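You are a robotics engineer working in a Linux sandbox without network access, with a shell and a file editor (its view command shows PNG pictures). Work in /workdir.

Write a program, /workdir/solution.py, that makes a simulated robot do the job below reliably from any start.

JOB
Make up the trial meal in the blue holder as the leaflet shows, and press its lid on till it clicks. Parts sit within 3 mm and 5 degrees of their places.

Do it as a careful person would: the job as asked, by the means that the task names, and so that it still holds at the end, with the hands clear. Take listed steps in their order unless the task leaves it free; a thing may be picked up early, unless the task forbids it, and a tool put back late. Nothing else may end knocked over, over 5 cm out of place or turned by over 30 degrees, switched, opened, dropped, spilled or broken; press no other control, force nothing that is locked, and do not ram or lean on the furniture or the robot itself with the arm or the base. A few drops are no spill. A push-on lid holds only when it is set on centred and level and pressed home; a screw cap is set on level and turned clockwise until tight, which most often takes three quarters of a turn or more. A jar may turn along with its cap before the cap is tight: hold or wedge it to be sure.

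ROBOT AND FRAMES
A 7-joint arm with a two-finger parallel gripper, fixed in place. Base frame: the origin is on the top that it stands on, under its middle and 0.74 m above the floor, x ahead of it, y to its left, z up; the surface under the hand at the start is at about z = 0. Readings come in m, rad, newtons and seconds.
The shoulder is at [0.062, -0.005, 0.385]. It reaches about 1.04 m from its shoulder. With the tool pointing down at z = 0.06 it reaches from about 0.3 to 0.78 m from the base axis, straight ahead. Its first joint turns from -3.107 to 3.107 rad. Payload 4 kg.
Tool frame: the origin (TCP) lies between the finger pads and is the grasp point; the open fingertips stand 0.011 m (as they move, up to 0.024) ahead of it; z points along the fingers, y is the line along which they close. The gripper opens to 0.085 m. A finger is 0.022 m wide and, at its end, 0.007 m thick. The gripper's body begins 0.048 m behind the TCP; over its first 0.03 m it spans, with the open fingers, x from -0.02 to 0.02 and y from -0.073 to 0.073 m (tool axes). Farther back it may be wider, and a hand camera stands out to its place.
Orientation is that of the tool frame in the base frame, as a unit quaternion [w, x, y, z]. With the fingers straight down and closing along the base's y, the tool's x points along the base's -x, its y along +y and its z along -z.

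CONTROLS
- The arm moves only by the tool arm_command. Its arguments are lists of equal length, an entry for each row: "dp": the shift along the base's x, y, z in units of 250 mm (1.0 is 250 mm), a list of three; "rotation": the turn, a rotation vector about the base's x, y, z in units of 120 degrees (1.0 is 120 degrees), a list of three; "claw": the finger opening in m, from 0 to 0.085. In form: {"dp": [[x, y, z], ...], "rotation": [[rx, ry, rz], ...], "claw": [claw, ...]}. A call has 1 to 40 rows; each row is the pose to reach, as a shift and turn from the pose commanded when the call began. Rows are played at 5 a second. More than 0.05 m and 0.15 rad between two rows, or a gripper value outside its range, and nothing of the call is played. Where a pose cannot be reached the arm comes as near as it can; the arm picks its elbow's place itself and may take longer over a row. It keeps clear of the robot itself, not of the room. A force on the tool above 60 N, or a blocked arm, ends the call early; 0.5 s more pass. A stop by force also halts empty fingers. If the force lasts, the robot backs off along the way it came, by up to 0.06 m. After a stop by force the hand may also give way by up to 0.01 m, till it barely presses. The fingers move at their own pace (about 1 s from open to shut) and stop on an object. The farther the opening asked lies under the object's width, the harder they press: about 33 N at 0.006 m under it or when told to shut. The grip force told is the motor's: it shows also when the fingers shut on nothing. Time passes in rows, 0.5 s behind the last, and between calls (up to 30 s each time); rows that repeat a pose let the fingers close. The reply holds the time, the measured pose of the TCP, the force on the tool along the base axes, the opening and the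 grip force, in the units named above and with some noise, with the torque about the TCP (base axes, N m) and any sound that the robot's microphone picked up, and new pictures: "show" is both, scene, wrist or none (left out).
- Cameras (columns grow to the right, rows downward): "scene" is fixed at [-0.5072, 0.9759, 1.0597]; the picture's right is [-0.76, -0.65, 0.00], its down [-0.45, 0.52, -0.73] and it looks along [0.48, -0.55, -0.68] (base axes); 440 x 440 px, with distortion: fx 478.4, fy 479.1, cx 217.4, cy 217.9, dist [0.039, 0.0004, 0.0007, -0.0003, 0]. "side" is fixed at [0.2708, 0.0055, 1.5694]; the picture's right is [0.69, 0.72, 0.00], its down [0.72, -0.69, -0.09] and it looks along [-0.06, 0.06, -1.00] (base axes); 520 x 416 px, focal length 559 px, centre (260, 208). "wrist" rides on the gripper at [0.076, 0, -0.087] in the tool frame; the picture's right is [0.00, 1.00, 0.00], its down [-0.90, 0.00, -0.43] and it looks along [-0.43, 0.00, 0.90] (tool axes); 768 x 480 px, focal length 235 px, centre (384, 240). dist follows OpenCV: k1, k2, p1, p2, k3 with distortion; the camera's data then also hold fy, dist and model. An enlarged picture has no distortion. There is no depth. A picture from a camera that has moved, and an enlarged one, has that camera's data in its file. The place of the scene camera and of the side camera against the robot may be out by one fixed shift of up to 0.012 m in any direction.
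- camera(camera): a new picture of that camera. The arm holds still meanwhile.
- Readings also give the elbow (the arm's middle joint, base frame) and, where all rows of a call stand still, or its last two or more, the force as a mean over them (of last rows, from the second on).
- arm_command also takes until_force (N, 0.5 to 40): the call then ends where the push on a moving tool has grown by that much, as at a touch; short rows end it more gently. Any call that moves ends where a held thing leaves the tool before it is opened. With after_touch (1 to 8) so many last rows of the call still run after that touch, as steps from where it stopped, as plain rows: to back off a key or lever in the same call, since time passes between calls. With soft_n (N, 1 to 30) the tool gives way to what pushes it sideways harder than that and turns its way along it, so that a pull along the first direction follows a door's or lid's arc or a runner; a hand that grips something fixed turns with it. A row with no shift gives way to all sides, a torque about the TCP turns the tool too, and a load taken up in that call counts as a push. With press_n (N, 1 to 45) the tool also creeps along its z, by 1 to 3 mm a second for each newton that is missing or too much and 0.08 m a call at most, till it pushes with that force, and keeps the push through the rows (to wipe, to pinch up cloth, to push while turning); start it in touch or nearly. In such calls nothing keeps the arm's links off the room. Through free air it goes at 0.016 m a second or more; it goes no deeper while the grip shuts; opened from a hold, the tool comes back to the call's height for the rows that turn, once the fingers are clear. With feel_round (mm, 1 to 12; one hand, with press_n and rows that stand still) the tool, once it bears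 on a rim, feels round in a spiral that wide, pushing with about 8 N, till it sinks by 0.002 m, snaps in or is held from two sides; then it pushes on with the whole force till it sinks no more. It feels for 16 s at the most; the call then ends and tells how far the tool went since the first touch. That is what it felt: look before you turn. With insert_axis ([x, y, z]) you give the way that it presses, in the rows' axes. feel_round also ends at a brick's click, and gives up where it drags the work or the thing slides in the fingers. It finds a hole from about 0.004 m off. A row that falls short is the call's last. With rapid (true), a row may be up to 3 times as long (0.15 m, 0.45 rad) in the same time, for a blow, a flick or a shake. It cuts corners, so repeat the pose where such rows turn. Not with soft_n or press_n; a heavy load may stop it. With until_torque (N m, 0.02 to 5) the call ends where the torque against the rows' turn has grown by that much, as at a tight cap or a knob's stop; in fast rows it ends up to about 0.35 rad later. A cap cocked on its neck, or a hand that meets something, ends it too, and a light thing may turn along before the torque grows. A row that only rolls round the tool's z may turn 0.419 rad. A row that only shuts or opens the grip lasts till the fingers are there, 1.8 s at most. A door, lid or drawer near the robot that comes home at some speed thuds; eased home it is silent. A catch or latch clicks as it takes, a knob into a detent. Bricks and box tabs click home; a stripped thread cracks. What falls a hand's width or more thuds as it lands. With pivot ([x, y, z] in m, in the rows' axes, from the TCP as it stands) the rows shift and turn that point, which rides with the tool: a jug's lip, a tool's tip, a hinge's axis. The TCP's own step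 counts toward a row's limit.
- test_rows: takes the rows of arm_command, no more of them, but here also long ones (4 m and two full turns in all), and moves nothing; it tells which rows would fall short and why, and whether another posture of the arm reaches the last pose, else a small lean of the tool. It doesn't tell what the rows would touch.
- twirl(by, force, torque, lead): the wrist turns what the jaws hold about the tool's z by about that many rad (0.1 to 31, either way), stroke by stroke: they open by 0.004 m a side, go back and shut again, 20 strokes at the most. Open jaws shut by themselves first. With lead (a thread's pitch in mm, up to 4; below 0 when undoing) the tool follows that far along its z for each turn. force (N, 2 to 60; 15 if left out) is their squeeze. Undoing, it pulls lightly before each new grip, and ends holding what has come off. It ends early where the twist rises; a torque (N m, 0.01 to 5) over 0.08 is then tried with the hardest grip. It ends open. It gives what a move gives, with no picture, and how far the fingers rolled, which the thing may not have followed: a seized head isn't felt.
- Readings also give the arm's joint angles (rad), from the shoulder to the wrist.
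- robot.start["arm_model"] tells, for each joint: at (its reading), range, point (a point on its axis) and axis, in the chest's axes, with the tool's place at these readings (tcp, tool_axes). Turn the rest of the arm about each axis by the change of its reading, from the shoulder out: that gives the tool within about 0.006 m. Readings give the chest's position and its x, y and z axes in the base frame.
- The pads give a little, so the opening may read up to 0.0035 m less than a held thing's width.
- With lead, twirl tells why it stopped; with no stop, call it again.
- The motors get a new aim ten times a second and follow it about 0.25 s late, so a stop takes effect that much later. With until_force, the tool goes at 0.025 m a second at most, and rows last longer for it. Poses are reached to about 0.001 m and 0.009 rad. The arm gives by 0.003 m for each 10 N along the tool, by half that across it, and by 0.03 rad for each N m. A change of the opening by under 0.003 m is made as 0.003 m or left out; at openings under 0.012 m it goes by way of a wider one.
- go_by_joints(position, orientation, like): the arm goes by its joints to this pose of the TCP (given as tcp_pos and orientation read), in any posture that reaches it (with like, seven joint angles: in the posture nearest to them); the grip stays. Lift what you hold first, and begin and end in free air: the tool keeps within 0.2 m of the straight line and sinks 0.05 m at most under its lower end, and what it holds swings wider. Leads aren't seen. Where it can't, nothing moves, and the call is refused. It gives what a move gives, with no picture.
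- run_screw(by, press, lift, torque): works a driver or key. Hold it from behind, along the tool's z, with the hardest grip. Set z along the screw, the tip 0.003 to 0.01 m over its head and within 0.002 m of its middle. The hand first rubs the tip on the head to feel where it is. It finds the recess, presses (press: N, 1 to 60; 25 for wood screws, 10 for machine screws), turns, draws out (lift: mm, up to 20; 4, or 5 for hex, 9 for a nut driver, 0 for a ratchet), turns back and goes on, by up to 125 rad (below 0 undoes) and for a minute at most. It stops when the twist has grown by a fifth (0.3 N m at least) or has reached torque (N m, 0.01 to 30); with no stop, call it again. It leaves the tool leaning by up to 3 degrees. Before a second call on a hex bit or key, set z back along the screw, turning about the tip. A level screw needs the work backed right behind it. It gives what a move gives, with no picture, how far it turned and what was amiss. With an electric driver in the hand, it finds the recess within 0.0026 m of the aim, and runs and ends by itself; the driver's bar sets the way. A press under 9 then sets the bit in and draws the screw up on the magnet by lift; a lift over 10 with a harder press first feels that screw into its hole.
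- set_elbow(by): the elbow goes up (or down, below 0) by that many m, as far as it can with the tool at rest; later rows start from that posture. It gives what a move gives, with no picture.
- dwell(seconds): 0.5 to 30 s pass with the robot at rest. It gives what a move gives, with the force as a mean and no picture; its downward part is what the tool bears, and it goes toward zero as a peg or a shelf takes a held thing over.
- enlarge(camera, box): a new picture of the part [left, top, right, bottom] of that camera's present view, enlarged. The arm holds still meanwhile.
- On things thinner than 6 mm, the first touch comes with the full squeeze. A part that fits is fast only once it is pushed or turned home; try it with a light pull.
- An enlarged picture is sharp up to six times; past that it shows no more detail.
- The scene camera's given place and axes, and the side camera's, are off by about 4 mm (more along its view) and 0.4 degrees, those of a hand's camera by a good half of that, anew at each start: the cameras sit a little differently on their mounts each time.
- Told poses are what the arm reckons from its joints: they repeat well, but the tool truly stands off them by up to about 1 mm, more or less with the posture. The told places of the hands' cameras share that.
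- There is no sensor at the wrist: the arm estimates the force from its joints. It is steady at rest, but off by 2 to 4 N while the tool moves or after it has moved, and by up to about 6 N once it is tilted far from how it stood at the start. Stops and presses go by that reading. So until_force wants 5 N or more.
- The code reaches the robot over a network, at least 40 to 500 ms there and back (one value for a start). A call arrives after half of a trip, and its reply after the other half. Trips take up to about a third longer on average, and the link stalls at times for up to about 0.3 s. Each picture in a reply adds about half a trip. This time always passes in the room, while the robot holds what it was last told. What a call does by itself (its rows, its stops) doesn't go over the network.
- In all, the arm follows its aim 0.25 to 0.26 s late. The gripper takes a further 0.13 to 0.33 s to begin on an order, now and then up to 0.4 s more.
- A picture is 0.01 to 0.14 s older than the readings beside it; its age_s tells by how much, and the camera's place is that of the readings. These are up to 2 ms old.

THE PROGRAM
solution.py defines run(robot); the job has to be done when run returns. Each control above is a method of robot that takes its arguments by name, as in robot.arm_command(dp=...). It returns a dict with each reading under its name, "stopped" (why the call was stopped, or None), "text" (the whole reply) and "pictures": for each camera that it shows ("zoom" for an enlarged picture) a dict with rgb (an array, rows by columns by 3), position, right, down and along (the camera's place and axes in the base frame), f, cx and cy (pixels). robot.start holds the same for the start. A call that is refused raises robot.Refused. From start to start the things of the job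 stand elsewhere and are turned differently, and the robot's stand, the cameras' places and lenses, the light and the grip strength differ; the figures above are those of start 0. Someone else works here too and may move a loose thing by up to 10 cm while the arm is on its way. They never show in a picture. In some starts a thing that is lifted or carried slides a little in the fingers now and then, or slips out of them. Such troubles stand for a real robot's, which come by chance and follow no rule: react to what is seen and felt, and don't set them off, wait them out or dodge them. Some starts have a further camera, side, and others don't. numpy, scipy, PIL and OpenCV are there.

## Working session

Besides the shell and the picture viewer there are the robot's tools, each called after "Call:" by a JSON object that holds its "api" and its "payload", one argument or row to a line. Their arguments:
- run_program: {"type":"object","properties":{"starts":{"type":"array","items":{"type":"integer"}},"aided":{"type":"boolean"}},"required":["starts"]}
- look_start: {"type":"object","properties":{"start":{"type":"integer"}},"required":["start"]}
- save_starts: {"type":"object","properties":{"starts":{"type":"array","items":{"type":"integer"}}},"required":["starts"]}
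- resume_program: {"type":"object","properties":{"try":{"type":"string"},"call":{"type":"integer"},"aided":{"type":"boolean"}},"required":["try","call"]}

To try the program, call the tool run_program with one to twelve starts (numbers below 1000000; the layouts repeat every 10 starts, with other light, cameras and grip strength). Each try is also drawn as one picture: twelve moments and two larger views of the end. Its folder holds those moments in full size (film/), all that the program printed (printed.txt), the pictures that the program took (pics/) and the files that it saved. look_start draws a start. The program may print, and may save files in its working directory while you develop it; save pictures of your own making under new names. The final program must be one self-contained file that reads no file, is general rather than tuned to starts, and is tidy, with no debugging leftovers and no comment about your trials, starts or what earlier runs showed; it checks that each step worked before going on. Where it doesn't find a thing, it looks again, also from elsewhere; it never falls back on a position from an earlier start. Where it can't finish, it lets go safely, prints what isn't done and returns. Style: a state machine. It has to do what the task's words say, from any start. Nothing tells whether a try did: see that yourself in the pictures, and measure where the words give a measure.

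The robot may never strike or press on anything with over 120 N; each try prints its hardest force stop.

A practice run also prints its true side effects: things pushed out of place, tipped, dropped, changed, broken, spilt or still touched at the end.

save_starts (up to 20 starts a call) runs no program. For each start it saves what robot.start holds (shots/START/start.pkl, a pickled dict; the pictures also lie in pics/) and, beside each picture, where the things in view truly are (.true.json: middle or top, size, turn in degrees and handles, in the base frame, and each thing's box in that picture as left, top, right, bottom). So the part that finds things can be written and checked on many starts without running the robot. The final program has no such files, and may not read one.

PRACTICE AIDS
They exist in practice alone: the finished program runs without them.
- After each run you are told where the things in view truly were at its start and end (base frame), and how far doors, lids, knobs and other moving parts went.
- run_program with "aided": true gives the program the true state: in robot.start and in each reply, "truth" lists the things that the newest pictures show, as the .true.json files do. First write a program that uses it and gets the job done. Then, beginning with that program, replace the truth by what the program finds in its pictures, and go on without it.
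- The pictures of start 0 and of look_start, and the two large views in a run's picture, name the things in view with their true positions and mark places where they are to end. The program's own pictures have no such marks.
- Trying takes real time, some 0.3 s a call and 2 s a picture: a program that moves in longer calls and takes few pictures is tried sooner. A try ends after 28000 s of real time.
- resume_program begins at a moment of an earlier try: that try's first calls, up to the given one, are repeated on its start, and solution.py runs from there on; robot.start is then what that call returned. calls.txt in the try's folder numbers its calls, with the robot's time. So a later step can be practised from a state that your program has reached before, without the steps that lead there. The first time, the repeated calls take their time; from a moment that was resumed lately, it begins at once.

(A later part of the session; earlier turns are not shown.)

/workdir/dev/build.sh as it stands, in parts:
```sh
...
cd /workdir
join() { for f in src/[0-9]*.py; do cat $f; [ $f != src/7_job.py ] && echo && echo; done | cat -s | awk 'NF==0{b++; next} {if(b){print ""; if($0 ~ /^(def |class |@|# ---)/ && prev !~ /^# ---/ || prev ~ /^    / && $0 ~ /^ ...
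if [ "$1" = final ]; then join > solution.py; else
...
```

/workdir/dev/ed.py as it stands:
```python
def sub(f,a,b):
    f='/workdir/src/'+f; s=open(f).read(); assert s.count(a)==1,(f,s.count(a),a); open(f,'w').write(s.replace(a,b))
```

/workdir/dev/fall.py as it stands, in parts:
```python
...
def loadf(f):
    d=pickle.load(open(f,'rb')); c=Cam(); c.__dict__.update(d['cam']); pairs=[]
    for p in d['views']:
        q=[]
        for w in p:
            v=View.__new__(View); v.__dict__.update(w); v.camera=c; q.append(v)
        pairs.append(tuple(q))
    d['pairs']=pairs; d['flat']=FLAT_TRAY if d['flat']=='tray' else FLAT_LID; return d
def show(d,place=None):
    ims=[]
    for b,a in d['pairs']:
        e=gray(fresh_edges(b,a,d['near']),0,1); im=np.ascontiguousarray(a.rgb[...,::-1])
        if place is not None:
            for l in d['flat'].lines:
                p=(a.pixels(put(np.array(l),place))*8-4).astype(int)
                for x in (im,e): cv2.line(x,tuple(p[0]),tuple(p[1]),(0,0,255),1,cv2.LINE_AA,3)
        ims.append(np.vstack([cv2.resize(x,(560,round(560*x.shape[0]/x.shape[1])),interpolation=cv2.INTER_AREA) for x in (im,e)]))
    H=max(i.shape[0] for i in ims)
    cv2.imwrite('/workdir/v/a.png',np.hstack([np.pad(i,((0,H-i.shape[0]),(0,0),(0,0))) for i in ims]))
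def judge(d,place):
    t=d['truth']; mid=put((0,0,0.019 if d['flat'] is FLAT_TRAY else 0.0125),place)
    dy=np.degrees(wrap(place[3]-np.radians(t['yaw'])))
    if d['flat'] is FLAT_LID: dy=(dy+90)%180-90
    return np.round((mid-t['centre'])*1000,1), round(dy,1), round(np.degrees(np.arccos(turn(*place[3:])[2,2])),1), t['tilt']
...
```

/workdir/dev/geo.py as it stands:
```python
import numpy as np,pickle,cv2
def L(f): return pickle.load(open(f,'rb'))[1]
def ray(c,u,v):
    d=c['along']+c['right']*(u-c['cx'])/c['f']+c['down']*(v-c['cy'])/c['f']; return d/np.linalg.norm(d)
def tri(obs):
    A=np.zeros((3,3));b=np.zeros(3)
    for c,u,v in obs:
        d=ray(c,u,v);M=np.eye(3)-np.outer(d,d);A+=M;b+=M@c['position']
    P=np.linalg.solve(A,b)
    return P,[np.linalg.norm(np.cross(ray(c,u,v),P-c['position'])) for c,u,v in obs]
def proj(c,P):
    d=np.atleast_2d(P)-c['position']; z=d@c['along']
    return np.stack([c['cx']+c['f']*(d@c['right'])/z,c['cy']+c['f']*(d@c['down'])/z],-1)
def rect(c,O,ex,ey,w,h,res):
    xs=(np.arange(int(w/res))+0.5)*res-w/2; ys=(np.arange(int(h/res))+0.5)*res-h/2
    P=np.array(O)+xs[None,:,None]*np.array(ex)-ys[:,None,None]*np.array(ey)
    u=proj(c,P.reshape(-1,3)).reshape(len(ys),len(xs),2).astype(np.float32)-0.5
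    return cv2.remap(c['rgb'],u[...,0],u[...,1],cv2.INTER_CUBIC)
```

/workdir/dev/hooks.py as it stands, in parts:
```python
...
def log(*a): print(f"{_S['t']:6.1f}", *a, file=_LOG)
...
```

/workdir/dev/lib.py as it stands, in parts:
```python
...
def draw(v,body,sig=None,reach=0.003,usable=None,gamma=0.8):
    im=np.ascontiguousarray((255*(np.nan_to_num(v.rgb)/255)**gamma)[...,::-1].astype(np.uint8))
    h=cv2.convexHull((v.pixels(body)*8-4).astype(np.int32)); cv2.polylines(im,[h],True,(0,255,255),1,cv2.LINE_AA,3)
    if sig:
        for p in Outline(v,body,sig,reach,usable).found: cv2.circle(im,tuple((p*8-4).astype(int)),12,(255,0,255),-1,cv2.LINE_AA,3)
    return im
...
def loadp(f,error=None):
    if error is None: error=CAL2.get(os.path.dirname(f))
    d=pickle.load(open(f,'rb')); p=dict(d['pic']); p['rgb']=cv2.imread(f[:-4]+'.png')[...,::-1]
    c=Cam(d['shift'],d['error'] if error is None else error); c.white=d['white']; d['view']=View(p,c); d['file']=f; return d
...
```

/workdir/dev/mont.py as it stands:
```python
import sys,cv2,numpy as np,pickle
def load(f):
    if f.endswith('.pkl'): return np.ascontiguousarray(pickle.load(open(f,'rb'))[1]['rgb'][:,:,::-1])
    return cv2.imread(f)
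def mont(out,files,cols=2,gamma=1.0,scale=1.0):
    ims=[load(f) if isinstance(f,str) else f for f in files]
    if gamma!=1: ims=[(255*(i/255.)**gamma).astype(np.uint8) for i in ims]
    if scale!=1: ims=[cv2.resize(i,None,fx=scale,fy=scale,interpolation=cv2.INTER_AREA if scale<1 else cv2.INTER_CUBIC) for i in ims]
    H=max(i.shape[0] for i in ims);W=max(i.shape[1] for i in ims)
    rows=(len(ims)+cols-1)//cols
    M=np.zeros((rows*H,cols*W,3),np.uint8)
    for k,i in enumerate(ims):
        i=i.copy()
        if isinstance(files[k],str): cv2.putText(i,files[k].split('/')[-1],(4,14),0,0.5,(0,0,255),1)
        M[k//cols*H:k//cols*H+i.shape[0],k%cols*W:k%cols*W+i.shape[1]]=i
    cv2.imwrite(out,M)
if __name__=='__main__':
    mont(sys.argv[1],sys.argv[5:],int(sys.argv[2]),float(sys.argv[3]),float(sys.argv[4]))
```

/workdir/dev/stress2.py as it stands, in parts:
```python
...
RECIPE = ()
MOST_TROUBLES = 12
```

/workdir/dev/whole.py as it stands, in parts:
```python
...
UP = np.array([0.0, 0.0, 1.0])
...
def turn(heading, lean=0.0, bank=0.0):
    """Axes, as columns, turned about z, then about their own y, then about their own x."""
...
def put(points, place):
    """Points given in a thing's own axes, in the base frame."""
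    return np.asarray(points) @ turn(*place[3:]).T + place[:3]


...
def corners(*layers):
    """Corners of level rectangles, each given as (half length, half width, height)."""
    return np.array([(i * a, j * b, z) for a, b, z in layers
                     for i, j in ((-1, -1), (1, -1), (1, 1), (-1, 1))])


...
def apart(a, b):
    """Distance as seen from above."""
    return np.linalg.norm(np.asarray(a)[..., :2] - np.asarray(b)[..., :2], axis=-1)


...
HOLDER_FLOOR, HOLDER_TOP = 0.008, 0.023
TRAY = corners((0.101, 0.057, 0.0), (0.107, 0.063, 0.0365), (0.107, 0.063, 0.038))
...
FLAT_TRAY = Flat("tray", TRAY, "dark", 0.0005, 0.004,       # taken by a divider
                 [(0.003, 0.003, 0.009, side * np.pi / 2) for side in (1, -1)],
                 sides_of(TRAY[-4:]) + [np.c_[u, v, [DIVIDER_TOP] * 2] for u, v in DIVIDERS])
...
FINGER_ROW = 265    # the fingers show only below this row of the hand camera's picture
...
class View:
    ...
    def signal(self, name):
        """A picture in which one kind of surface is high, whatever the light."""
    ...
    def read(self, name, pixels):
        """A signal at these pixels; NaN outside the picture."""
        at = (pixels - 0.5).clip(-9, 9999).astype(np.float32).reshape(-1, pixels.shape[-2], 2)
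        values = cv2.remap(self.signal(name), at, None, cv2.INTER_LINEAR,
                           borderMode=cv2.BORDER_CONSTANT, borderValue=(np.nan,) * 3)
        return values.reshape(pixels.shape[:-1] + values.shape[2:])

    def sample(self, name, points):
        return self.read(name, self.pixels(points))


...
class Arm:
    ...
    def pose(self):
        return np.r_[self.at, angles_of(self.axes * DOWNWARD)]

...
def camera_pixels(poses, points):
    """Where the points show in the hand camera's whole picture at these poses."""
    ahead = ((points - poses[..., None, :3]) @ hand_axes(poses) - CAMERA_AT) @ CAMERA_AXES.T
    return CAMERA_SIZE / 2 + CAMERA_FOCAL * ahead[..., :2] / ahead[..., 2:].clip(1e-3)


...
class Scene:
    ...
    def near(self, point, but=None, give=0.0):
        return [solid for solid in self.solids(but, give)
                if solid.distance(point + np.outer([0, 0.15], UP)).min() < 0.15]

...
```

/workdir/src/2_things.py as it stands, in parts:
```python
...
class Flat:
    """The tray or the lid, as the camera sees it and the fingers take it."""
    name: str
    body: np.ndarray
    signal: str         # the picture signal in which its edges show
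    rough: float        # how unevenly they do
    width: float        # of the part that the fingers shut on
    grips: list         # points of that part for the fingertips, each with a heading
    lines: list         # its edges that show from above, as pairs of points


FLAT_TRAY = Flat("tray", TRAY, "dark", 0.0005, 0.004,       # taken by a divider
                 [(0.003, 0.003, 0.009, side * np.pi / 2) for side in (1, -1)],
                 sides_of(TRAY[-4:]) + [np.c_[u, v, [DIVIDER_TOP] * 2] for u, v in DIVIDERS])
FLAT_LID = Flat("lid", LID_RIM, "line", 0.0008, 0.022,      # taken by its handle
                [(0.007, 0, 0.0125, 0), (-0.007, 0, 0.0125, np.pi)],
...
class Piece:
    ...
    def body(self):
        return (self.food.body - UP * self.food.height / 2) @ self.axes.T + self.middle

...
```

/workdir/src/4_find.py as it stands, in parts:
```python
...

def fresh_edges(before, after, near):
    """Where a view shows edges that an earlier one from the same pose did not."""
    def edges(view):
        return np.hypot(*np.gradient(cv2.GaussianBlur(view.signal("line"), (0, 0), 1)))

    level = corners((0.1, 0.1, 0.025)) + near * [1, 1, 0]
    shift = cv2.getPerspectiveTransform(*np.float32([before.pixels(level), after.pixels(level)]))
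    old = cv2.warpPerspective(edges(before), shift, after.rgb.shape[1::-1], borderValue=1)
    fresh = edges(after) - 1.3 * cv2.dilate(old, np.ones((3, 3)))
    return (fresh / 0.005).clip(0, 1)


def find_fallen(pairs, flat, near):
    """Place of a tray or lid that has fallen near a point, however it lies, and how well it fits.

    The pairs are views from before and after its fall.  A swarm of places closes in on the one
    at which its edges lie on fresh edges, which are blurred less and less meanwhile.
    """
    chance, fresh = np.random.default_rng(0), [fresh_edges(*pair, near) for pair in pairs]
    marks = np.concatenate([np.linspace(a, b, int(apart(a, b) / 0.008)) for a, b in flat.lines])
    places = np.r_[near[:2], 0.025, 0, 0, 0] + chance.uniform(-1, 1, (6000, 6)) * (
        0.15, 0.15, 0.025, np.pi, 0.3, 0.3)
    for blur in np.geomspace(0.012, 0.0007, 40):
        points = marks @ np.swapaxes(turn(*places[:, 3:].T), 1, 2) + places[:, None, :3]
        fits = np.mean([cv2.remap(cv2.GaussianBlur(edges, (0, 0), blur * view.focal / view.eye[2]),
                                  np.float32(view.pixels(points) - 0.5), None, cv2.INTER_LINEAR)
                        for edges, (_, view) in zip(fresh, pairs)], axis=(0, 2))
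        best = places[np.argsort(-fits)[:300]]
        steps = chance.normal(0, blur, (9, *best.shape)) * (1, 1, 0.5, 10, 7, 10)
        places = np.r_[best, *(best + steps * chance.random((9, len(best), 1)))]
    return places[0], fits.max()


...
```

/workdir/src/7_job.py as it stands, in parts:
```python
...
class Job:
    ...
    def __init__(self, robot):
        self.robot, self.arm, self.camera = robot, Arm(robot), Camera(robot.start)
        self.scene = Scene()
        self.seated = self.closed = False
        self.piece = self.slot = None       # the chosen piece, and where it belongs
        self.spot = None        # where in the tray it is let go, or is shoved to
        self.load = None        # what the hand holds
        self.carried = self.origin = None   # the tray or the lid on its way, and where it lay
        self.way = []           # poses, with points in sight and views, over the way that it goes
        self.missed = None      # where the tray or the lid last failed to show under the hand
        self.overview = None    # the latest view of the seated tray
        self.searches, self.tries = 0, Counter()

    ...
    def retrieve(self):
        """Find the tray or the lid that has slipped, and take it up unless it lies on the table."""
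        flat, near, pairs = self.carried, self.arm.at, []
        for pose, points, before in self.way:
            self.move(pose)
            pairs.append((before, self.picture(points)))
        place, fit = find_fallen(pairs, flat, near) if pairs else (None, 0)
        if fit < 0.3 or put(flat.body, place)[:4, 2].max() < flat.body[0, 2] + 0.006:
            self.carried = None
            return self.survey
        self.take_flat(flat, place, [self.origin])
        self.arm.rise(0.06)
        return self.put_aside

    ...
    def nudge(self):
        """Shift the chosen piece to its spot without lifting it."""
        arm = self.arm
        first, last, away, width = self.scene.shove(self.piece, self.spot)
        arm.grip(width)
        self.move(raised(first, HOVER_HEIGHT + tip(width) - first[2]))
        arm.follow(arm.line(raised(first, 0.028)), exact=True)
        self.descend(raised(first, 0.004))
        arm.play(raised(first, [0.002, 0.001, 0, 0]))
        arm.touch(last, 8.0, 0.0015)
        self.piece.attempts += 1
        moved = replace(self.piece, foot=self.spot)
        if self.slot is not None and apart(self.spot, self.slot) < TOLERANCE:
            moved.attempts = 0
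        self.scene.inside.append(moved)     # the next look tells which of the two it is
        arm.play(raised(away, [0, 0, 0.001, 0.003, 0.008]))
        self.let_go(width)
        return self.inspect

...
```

View /workdir/v/a.png

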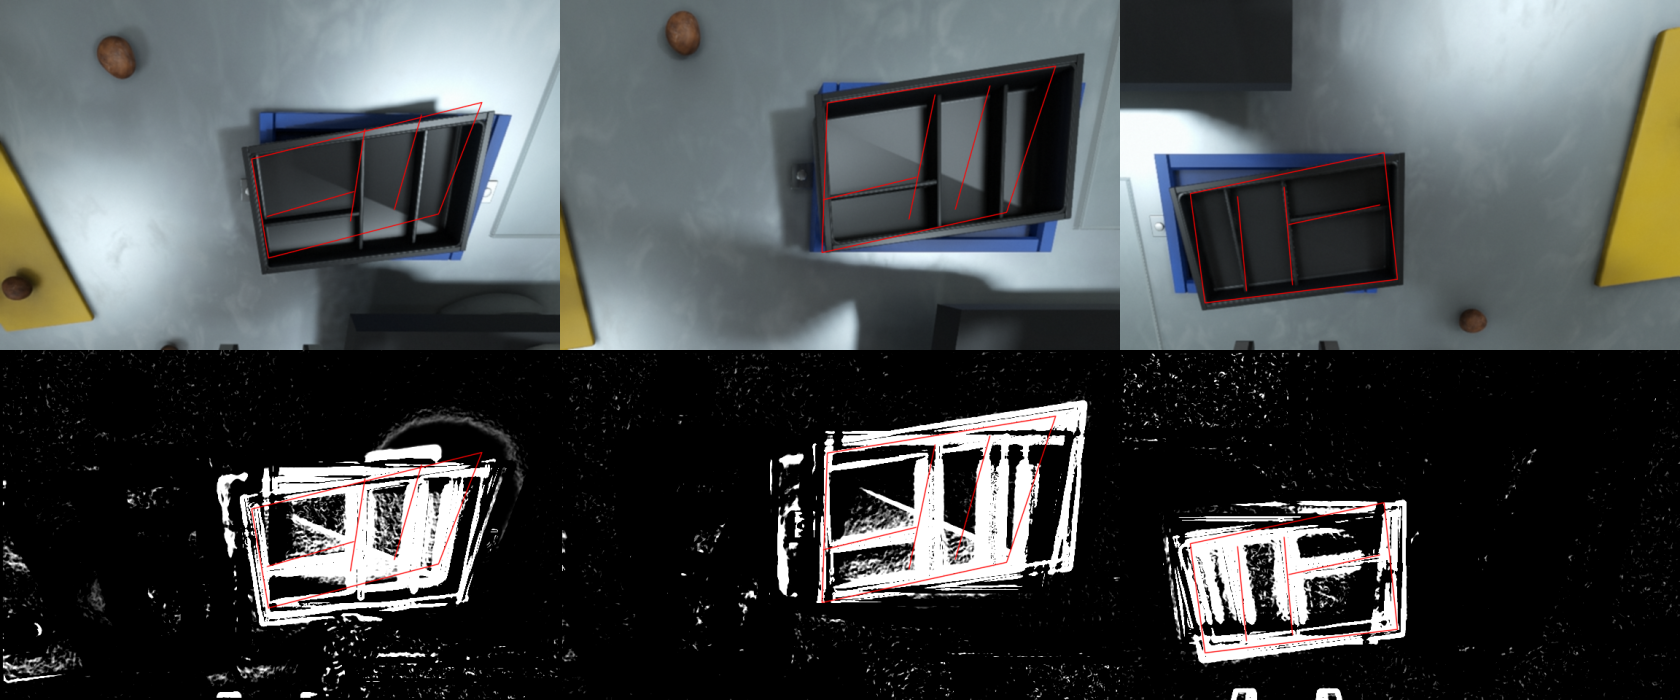

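```bash
cd /workdir/dev; python3 - <<'E'
from ed import sub
sub('2_things.py', '''    rough: float        # how unevenly they do
''', '''    steep: float        # how much that changes there for each pixel, at the least
    rough: float        # how unevenly they show
''')
sub('2_things.py', '''TRAY, "dark", 0.0005, 0.004,       # taken''', '''TRAY, "dark", 0.03, 0.0005, 0.004,     # taken''')
sub('2_things.py', '''LID_RIM, "line", 0.0008, 0.022,      # taken''', '''LID_RIM, "line", 0.005, 0.0008, 0.022,   # taken''')
sub('4_find.py', 'def fresh_edges(before, after, near):', 'def fresh_edges(before, after, flat, near):')
sub('4_find.py', 'view.signal("line"), (0, 0), 1)))', 'view.signal(flat.signal), (0, 0), 1)))')
sub('4_find.py', 'return (fresh / 0.005).clip(0, 1)', 'return np.tanh(fresh.clip(0) / flat.steep)')
sub('4_find.py', '[fresh_edges(*pair, near) for pair in pairs]', '[fresh_edges(*pair, flat, near) for pair in pairs]')
sub('4_find.py', '''        points = marks @ np.swapaxes(turn(*places[:, 3:].T), 1, 2) + places[:, None, :3]
''', '''        axes = np.swapaxes(turn(*places[:, 3:].T), 1, 2)
        places[:, 2] = np.maximum(places[:, 2], -(flat.foot @ axes)[..., 2].min(1))
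        points = marks @ axes + places[:, None, :3]
''')
sub('2_things.py', '''    lines: list         # its edges that show from above, as pairs of points
''', '''    lines: list         # its edges that show from above, as pairs of points

    @property
    def foot(self):
        return self.body[:4] * [1, 1, 0]
''')
E
sed -i "s/fresh_edges(b,a,d\['near'\])/fresh_edges(b,a,d['flat'],d['near'])/" fall.py; cat > fall2.py <<'E'
from fall import *
fs=[f for a in sys.argv[1:] for f in sorted(glob.glob(a))]
for f in fs:
    d=loadf(f); t0=time.time(); p,fit=find_fallen(d['pairs'],d['flat'],d['near']); print(f[-24:],d['flat'].name,p,round(float(fit),2),*judge(d,p),round(time.time()-t0,1))
E
cd ..; python3 dev/fall2.py 'runs/055_*/fall[12].pk'; python3 dev/fall.py runs/055_start150/fall1.pk
```

```text
ns/055_start150/fall1.pk tray [ 0.241  0.218  0.022 -1.433  0.009  0.003] 0.58 [-0.9 -1.  -0.3] -0.1 0.6 0 4.4
ns/055_start150/fall2.pk tray [ 0.241  0.218  0.022 -1.432  0.008  0.003] 0.58 [-0.9 -1.  -0.2] -0.1 0.5 0 4.3
ns/055_start151/fall1.pk tray [ 0.38   0.046  0.021 -3.054  0.003 -0.008] 0.65 [-0.1 -0.2 -1.2] 0.0 0.5 0 4.3
ns/055_start151/fall2.pk tray [ 0.38   0.046  0.021 -3.054  0.005 -0.006] 0.67 [-0.3 -0.4 -1. ] -0.0 0.4 0 3.3
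ns/055_start154/fall1.pk tray [ 0.305  0.281  0.018 -2.523 -0.103  0.139] 0.64 [-0.4 -0.7 -1. ] -0.6 9.9 10 3.5
ns/055_start154/fall2.pk tray [ 0.305  0.281  0.018 -2.523 -0.101  0.135] 0.64 [-0.3 -0.5 -1.4] -0.6 9.7 10 3.5
ns/055_start155/fall1.pk tray [ 0.43   0.158  0.021 -3.193 -0.005  0.004] 0.59 [-0.5  0.5 -1.2] 0.0 0.4 0 4.1
ns/055_start155/fall2.pk tray [ 0.43   0.158  0.021  3.09  -0.006  0.007] 0.58 [-0.6  0.3 -0.9] 0.1 0.5 0 4.0
[ 0.241  0.218  0.022 -1.433  0.009  0.003] 0.5760086 (array([-0.9, -1. , -0.3]), np.float64(-0.1), np.float64(0.6), 0) [(480, 768, 3), (480, 768, 3), (480, 768, 3)] [451.6, 480.4, 453.9]
```

View /workdir/v/a.png

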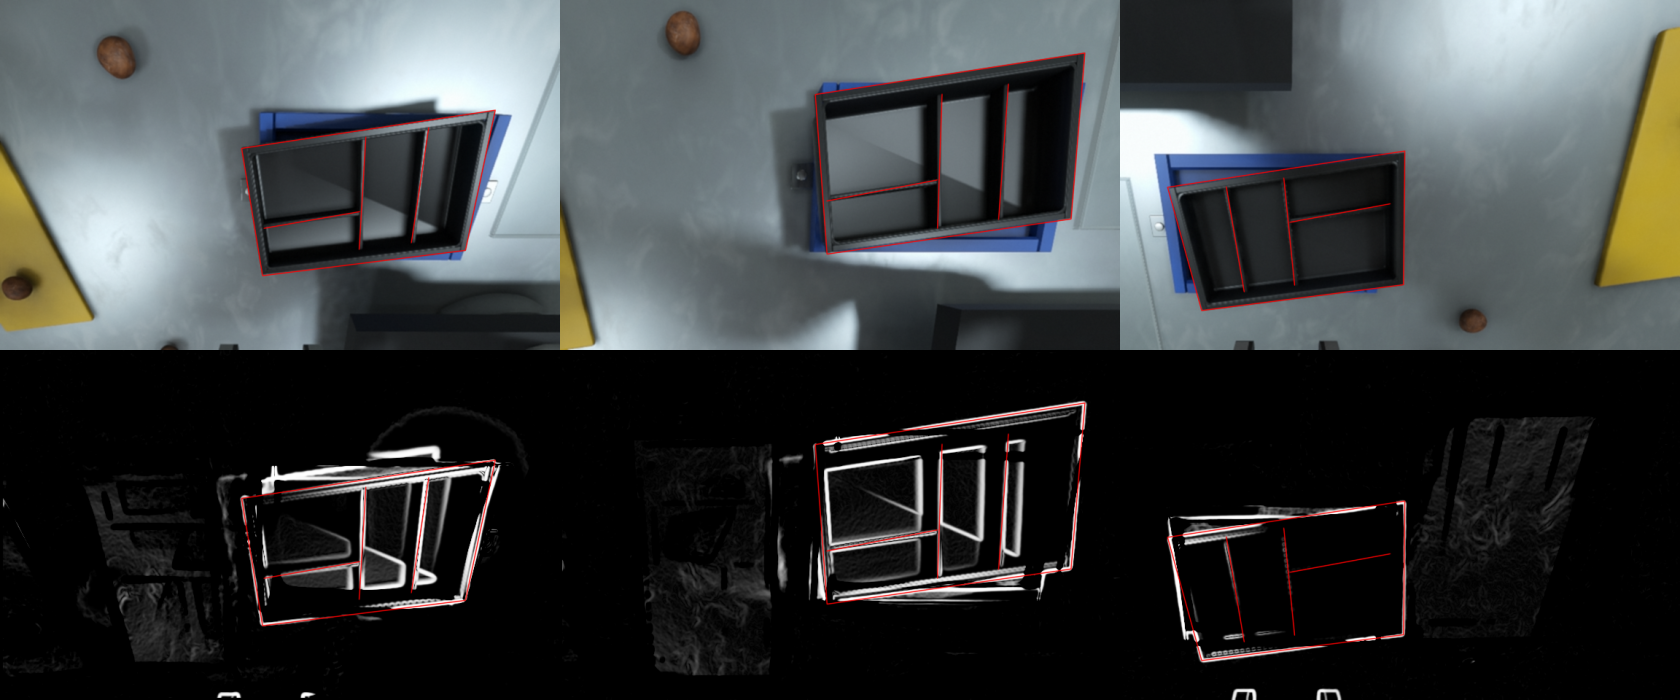

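```bash
cd /workdir; python3 - <<'E'
import sys; sys.path.insert(0,'dev')
from lib import *
ims=[]
for run in ('055_start151','055_start155','038_start112','054_start141'):
    L_=open(f'runs/{run}/log.txt').read().split('\n')
    k=[i for i,l in enumerate(L_) if 'tray does not show where' in l]
    name=L_[k[0]-1].split()[-1] if k else 'p0048_fetch_tray'
    d=loadp(f'runs/{run}/{name}.pkl'); v=d['view']; place=d['tray']; pose=np.r_[d['pose'],0][:6]
    usable=lambda p: camera_pixels(pose,p)[...,1]<FINGER_ROW
    for a,b in FLAT_TRAY.lines[:4]:
        across = np.outer(np.linspace(-0.008, 0.008, 33), np.cross(b - a, UP) / apart(a, b))
        points = put(np.linspace(a, b, 44)[2:-2, None] + across, place)
        profiles = np.where(usable(points), v.sample("line", points), np.nan).reshape(8, 5, -1).mean(1)
        fine = profiles - ndimage.gaussian_filter1d(profiles, 3, mode="nearest")
        print(run,np.ptp(fine[:, 6:-6], axis=1))
    ims.append(cv2.resize(draw(v,put(TRAY[-4:],place),gamma=0.6),(768,480)))
cv2.imwrite('v/a.png',np.vstack([np.hstack(ims[:2]),np.hstack(ims[2:])]))
E
```

```text
055_start151 [  nan   nan   nan   nan 0.006 0.004 0.007 0.007]
055_start151 [nan nan nan nan nan nan nan nan]
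055_start151 [0.11  0.086 0.061 0.044   nan   nan   nan   nan]
055_start151 [0.007 0.007 0.009 0.209 0.588 0.589 0.413 0.355]
055_start155 [0.007 0.008 0.007 0.005   nan   nan   nan   nan]
055_start155 [0.21  0.121 0.209 0.221 0.331 0.119 0.006 0.007]
055_start155 [  nan   nan   nan   nan 0.665 0.656 0.536 0.2  ]
055_start155 [nan nan nan nan nan nan nan nan]
038_start112 [0.007 0.015 0.018 0.02    nan   nan   nan   nan]
038_start112 [0.006 0.006 0.009 0.007 0.007 0.006 0.018 0.012]
038_start112 [  nan   nan   nan   nan 0.004 0.004 0.004 0.004]
038_start112 [nan nan nan nan nan nan nan nan]
054_start141 [  nan   nan   nan   nan 0.474 0.472 0.478 0.521]
054_start141 [nan nan nan nan nan nan nan nan]
054_start141 [0.555 0.522 0.496 0.471   nan   nan   nan   nan]
054_start141 [0.391 0.16  0.182 0.349 0.495 0.513 0.419 0.561]
```

View /workdir/v/a.png

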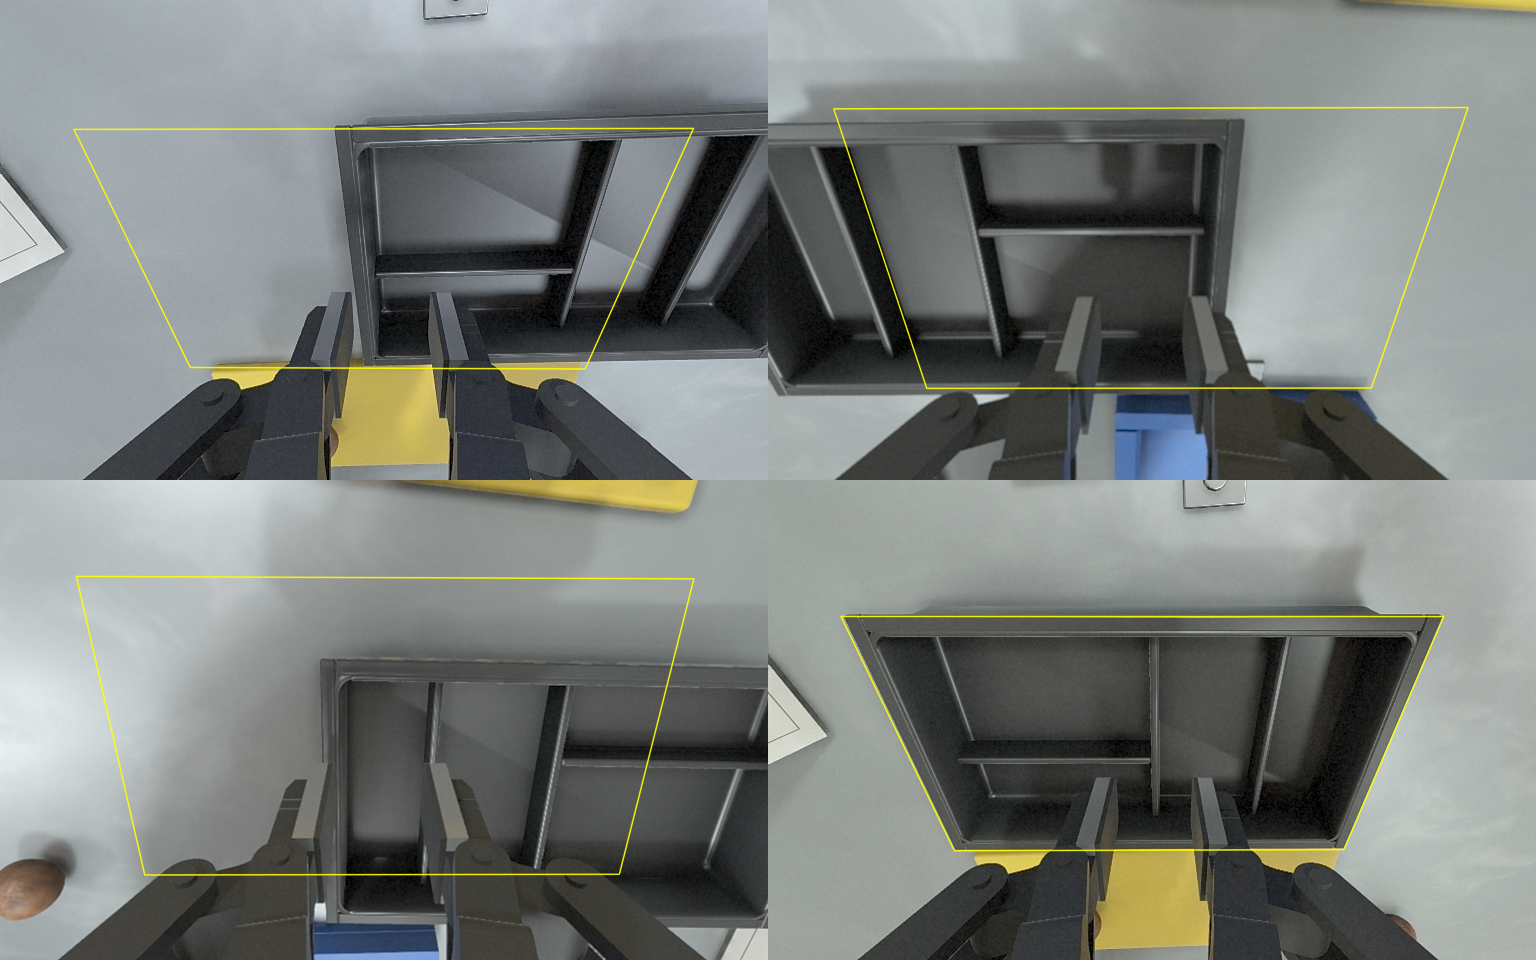

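```bash
cd /workdir/dev; python3 - <<'E'
from ed import sub
sub('4_find.py', 'corners((0.1, 0.1, 0.025)) + near * [1, 1, 0]', 'put(corners((0.1, 0.1, 0.0)), near)')
sub('4_find.py', '''    places = np.r_[near[:2], 0.025, 0, 0, 0] + chance.uniform(-1, 1, (6000, 6)) * (
        0.15, 0.15, 0.025, np.pi, 0.3, 0.3)
''', '''    places = np.r_[near, 0, 0] + chance.uniform(-1, 1, (6000, 6)) * (0.16, 0.16, 0.025, 1, 0.3, 0.3)
''')
sub('4_find.py', 'that has fallen near a point,', 'that has fallen near a place,')
sub('7_job.py', '''        flat, near, pairs = self.carried, self.arm.at, []
''', '''        flat, pairs = self.carried, []
''')
sub('7_job.py', 'find_fallen(pairs, flat, near)', 'find_fallen(pairs, flat, self.lost_at)')
sub('7_job.py', '''        self.missed = None      # where the tray or the lid last failed to show under the hand
''', '''        self.lost_at = None     # about where the hand last lost its load
        self.missed = None      # where the tray or the lid last failed to show under the hand
''')
sub('7_job.py', '''            self.piece.attempts += 1
        if self.load is not None or arm.holds:''', '''            self.piece.attempts += 1
        if self.load is not None:
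            self.lost_at = np.r_[arm.at[:2], HOLDER_TOP, arm.pose[3] + self.load.yaw]
        if self.load is not None or arm.holds:''')
E
cd ..; sed -i 's/^MOST_TROUBLES = 12/MOST_TROUBLES = 10/' dev/stress2.py; dev/build.sh dev/stress2.py
```

```text
2202 solution.py
```

Call:
{"api": "run_program", "payload": {
  "starts": [150,151,154,155],
  "aided": true
}}

```text
start 150: the program ran to its end; ended at 1152 s after 509 calls; force stops 0; side effects: none; picture: runs/056_start150/film.png
truly, at the start (base frame, m): four-part tray middle [0.199, 0.423, 0.019], turned 1.0 degrees; frozen meatball middle [0.106, 0.678, 0.025], turned 57.0 degrees; frozen meatball middle [0.127, 0.619, 0.025], turned 115.0 degrees; frozen meatball middle [0.354, 0.442, 0.015], turned -57.0 degrees; frozen meatball middle [0.418, 0.423, 0.015], turned 11.0 degrees; frozen meatball middle [0.011, 0.453, 0.015], turned 4.0 degrees; frozen meatball middle [0.509, 0.543, 0.015], turned -48.0 degrees; gravy pellet middle [0.472, -0.136, 0.01], turned -159.0 degrees; gravy pellet middle [0.43, -0.189, 0.01], turned 180.0 degrees; gravy pellet middle [0.313, -0.138, 0.02], turned 14.0 degrees; rice portion middle [0.341, -0.268, 0.02], turned -29.0 degrees; rice portion middle [0.057, -0.2, 0.012], turned -4.0 degrees; pea portion middle [0.173, -0.313, 0.011], turned 148.0 degrees; pea portion middle [0.455, -0.242, 0.011], turned -39.0 degrees; pea portion middle [0.222, -0.198, 0.021], turned 121.0 degrees; clear lid middle [0.3, -0.02, 0.013], turned 0.0 degrees
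truly, at the end (base frame, m): four-part tray middle [0.24, 0.2, 0.027], turned -90.0 degrees; frozen meatball middle [0.106, 0.678, 0.025], turned 57.0 degrees; frozen meatball middle [0.127, 0.619, 0.025], turned 115.0 degrees; frozen meatball middle [0.354, 0.442, 0.015], turned -57.0 degrees; frozen meatball middle [0.418, 0.423, 0.015], turned 11.0 degrees; frozen meatball middle [0.011, 0.453, 0.015], turned 4.0 degrees; frozen meatball middle [0.509, 0.543, 0.015], turned -48.0 degrees; gravy pellet middle [0.472, -0.136, 0.01], turned -159.0 degrees; gravy pellet middle [0.43, -0.189, 0.01], turned 180.0 degrees; gravy pellet middle [0.313, -0.138, 0.02], turned 14.0 degrees; rice portion middle [0.341, -0.268, 0.02], turned -29.0 degrees; rice portion middle [0.057, -0.2, 0.012], turned -4.0 degrees; pea portion middle [0.173, -0.313, 0.011], turned 148.0 degrees; pea portion middle [0.455, -0.242, 0.011], turned -39.0 degrees; pea portion middle [0.222, -0.198, 0.021], turned 121.0 degrees; clear lid middle [0.24, 0.2, 0.052], turned 90.0 degrees
seat_tray: SIMULATED slip
seat_tray: SIMULATED slip
seat_tray: SIMULATED slip
press_lid: SIMULATED slip
press_lid: SIMULATED slip
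press_lid: SIMULATED slip
The meal is made up and closed.

start 151: the program ran to its end; ended at 1210 s after 504 calls; force stops 0; side effects: none; picture: runs/056_start151/film.png
truly, at the start (base frame, m): four-part tray middle [0.499, 0.113, 0.019], turned 131.0 degrees; frozen meatball middle [0.518, 0.391, 0.015], turned 164.0 degrees; frozen meatball middle [0.632, 0.415, 0.015], turned -58.0 degrees; frozen meatball middle [0.436, -0.095, 0.015], turned 149.0 degrees; frozen meatball middle [0.345, 0.327, 0.015], turned -50.0 degrees; frozen meatball middle [0.655, 0.18, 0.025], turned -169.0 degrees; frozen meatball middle [0.738, 0.276, 0.015], turned 110.0 degrees; gravy pellet middle [0.222, -0.364, 0.01], turned -102.0 degrees; gravy pellet middle [-0.03, -0.325, 0.02], turned 156.0 degrees; gravy pellet middle [0.078, -0.385, 0.02], turned -144.0 degrees; rice portion middle [0.088, -0.509, 0.012], turned -91.0 degrees; rice portion middle [0.014, -0.243, 0.022], turned -68.0 degrees; pea portion middle [0.162, -0.474, 0.011], turned -19.0 degrees; pea portion middle [-0.121, -0.205, 0.011], turned -177.0 degrees; pea portion middle [-0.096, -0.3, 0.011], turned -17.0 degrees; clear lid middle [0.162, -0.205, 0.013], turned -45.0 degrees
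truly, at the end (base frame, m): four-part tray middle [0.31, -0.028, 0.027], turned -135.0 degrees; frozen meatball middle [0.518, 0.391, 0.015], turned 164.0 degrees; frozen meatball middle [0.632, 0.415, 0.015], turned -58.0 degrees; frozen meatball middle [0.436, -0.095, 0.015], turned 149.0 degrees; frozen meatball middle [0.345, 0.327, 0.015], turned -50.0 degrees; frozen meatball middle [0.655, 0.18, 0.025], turned -169.0 degrees; frozen meatball middle [0.738, 0.276, 0.015], turned 110.0 degrees; gravy pellet middle [0.222, -0.364, 0.01], turned -102.0 degrees; gravy pellet middle [-0.03, -0.325, 0.02], turned 156.0 degrees; gravy pellet middle [0.078, -0.385, 0.02], turned -144.0 degrees; rice portion middle [0.088, -0.509, 0.012], turned -91.0 degrees; rice portion middle [0.014, -0.243, 0.022], turned -68.0 degrees; pea portion middle [0.162, -0.474, 0.011], turned -19.0 degrees; pea portion middle [-0.121, -0.205, 0.011], turned -177.0 degrees; pea portion middle [-0.096, -0.3, 0.011], turned -17.0 degrees; clear lid middle [0.31, -0.028, 0.052], turned 45.0 degrees
seat_tray: SIMULATED slip
seat_tray: SIMULATED slip
seat_tray: SIMULATED slip
press_lid: SIMULATED slip
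press_lid: SIMULATED slip
press_lid: SIMULATED slip
The meal is made up and closed.

start 154: the program ran to its end; ended at 1377 s after 593 calls; force stops 0; side effects: none; picture: runs/056_start154/film.png
truly, at the start (base frame, m): four-part tray middle [0.327, 0.353, 0.019], turned -177.0 degrees; frozen meatball middle [0.079, 0.238, 0.015], turned -180.0 degrees; frozen meatball middle [-0.002, 0.465, 0.015], turned 32.0 degrees; frozen meatball middle [0.342, 0.703, 0.015], turned 86.0 degrees; frozen meatball middle [0.455, 0.595, 0.015], turned 158.0 degrees; frozen meatball middle [0.13, 0.362, 0.015], turned 72.0 degrees; frozen meatball middle [0.055, 0.509, 0.015], turned 114.0 degrees; gravy pellet middle [0.21, -0.288, 0.02], turned 18.0 degrees; gravy pellet middle [0.236, -0.379, 0.01], turned -77.0 degrees; gravy pellet middle [0.257, -0.271, 0.02], turned 89.0 degrees; rice portion middle [0.516, -0.226, 0.012], turned -51.0 degrees; rice portion middle [0.195, -0.212, 0.022], turned -124.0 degrees; pea portion middle [0.326, -0.371, 0.011], turned 70.0 degrees; pea portion middle [0.342, -0.264, 0.021], turned -51.0 degrees; pea portion middle [0.387, 0.051, 0.011], turned 107.0 degrees; clear lid middle [0.293, -0.075, 0.013], turned -6.0 degrees
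truly, at the end (base frame, m): four-part tray middle [0.239, 0.15, 0.027], turned -90.0 degrees; frozen meatball middle [0.079, 0.238, 0.015], turned -180.0 degrees; frozen meatball middle [-0.002, 0.465, 0.015], turned 32.0 degrees; frozen meatball middle [0.342, 0.703, 0.015], turned 86.0 degrees; frozen meatball middle [0.455, 0.595, 0.015], turned 158.0 degrees; frozen meatball middle [0.13, 0.362, 0.015], turned 72.0 degrees; frozen meatball middle [0.055, 0.509, 0.015], turned 114.0 degrees; gravy pellet middle [0.21, -0.288, 0.02], turned 18.0 degrees; gravy pellet middle [0.236, -0.379, 0.01], turned -77.0 degrees; gravy pellet middle [0.257, -0.271, 0.02], turned 89.0 degrees; rice portion middle [0.516, -0.226, 0.012], turned -51.0 degrees; rice portion middle [0.195, -0.212, 0.022], turned -124.0 degrees; pea portion middle [0.326, -0.371, 0.011], turned 70.0 degrees; pea portion middle [0.342, -0.264, 0.021], turned -51.0 degrees; pea portion middle [0.388, 0.051, 0.011], turned 107.0 degrees; clear lid middle [0.325, 0.014, 0.038], turned 48.0 degrees
seat_tray: SIMULATED slip
fetch_tray: the fingers met something on their way down
fetch_tray: the fingers met something on their way down
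seat_tray: SIMULATED slip
fetch_tray: the fingers met something on their way down
fetch_tray: the fingers met something on their way down
seat_tray: SIMULATED slip
press_lid: SIMULATED slip
press_lid: SIMULATED slip
press_lid: SIMULATED slip
Not done: the lid is not pressed home.

start 155: the program ran to its end; ended at 992 s after 492 calls; force stops 0; side effects: none; picture: runs/056_start155/film.png
truly, at the start (base frame, m): four-part tray middle [0.493, 0.236, 0.019], turned 137.0 degrees; frozen meatball middle [0.761, 0.24, 0.025], turned 92.0 degrees; frozen meatball middle [0.656, 0.497, 0.015], turned 178.0 degrees; frozen meatball middle [0.665, 0.032, 0.015], turned 150.0 degrees; frozen meatball middle [0.738, 0.437, 0.015], turned -96.0 degrees; frozen meatball middle [0.772, 0.148, 0.014], turned 38.0 degrees; frozen meatball middle [0.468, 0.501, 0.015], turned -179.0 degrees; gravy pellet middle [0.114, -0.439, 0.01], turned 74.0 degrees; gravy pellet middle [0.07, -0.247, 0.02], turned -65.0 degrees; gravy pellet middle [0.092, -0.304, 0.02], turned 136.0 degrees; rice portion middle [0.244, -0.448, 0.012], turned 53.0 degrees; rice portion middle [0.112, -0.203, 0.022], turned -42.0 degrees; pea portion middle [0.411, -0.149, 0.011], turned -42.0 degrees; pea portion middle [-0.054, -0.225, 0.011], turned 72.0 degrees; pea portion middle [0.315, -0.399, 0.011], turned 86.0 degrees; clear lid middle [0.264, -0.168, 0.013], turned -46.0 degrees
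truly, at the end (base frame, m): four-part tray middle [0.383, 0.043, 0.027], turned -135.0 degrees; frozen meatball middle [0.761, 0.24, 0.025], turned 92.0 degrees; frozen meatball middle [0.656, 0.497, 0.015], turned 178.0 degrees; frozen meatball middle [0.665, 0.032, 0.015], turned 150.0 degrees; frozen meatball middle [0.738, 0.437, 0.015], turned -96.0 degrees; frozen meatball middle [0.772, 0.148, 0.014], turned 38.0 degrees; frozen meatball middle [0.468, 0.501, 0.015], turned -179.0 degrees; gravy pellet middle [0.114, -0.439, 0.01], turned 74.0 degrees; gravy pellet middle [0.07, -0.247, 0.02], turned -65.0 degrees; gravy pellet middle [0.092, -0.304, 0.02], turned 136.0 degrees; rice portion middle [0.244, -0.448, 0.012], turned 53.0 degrees; rice portion middle [0.112, -0.203, 0.022], turned -42.0 degrees; pea portion middle [0.41, -0.15, 0.011], turned -43.0 degrees; pea portion middle [-0.054, -0.225, 0.011], turned 72.0 degrees; pea portion middle [0.315, -0.399, 0.011], turned 86.0 degrees; clear lid middle [0.383, 0.043, 0.052], turned 46.0 degrees
seat_tray: SIMULATED slip
seat_tray: SIMULATED slip
seat_tray: SIMULATED slip
press_lid: SIMULATED slip
press_lid: SIMULATED slip
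press_lid: SIMULATED slip
The meal is made up and closed.
```

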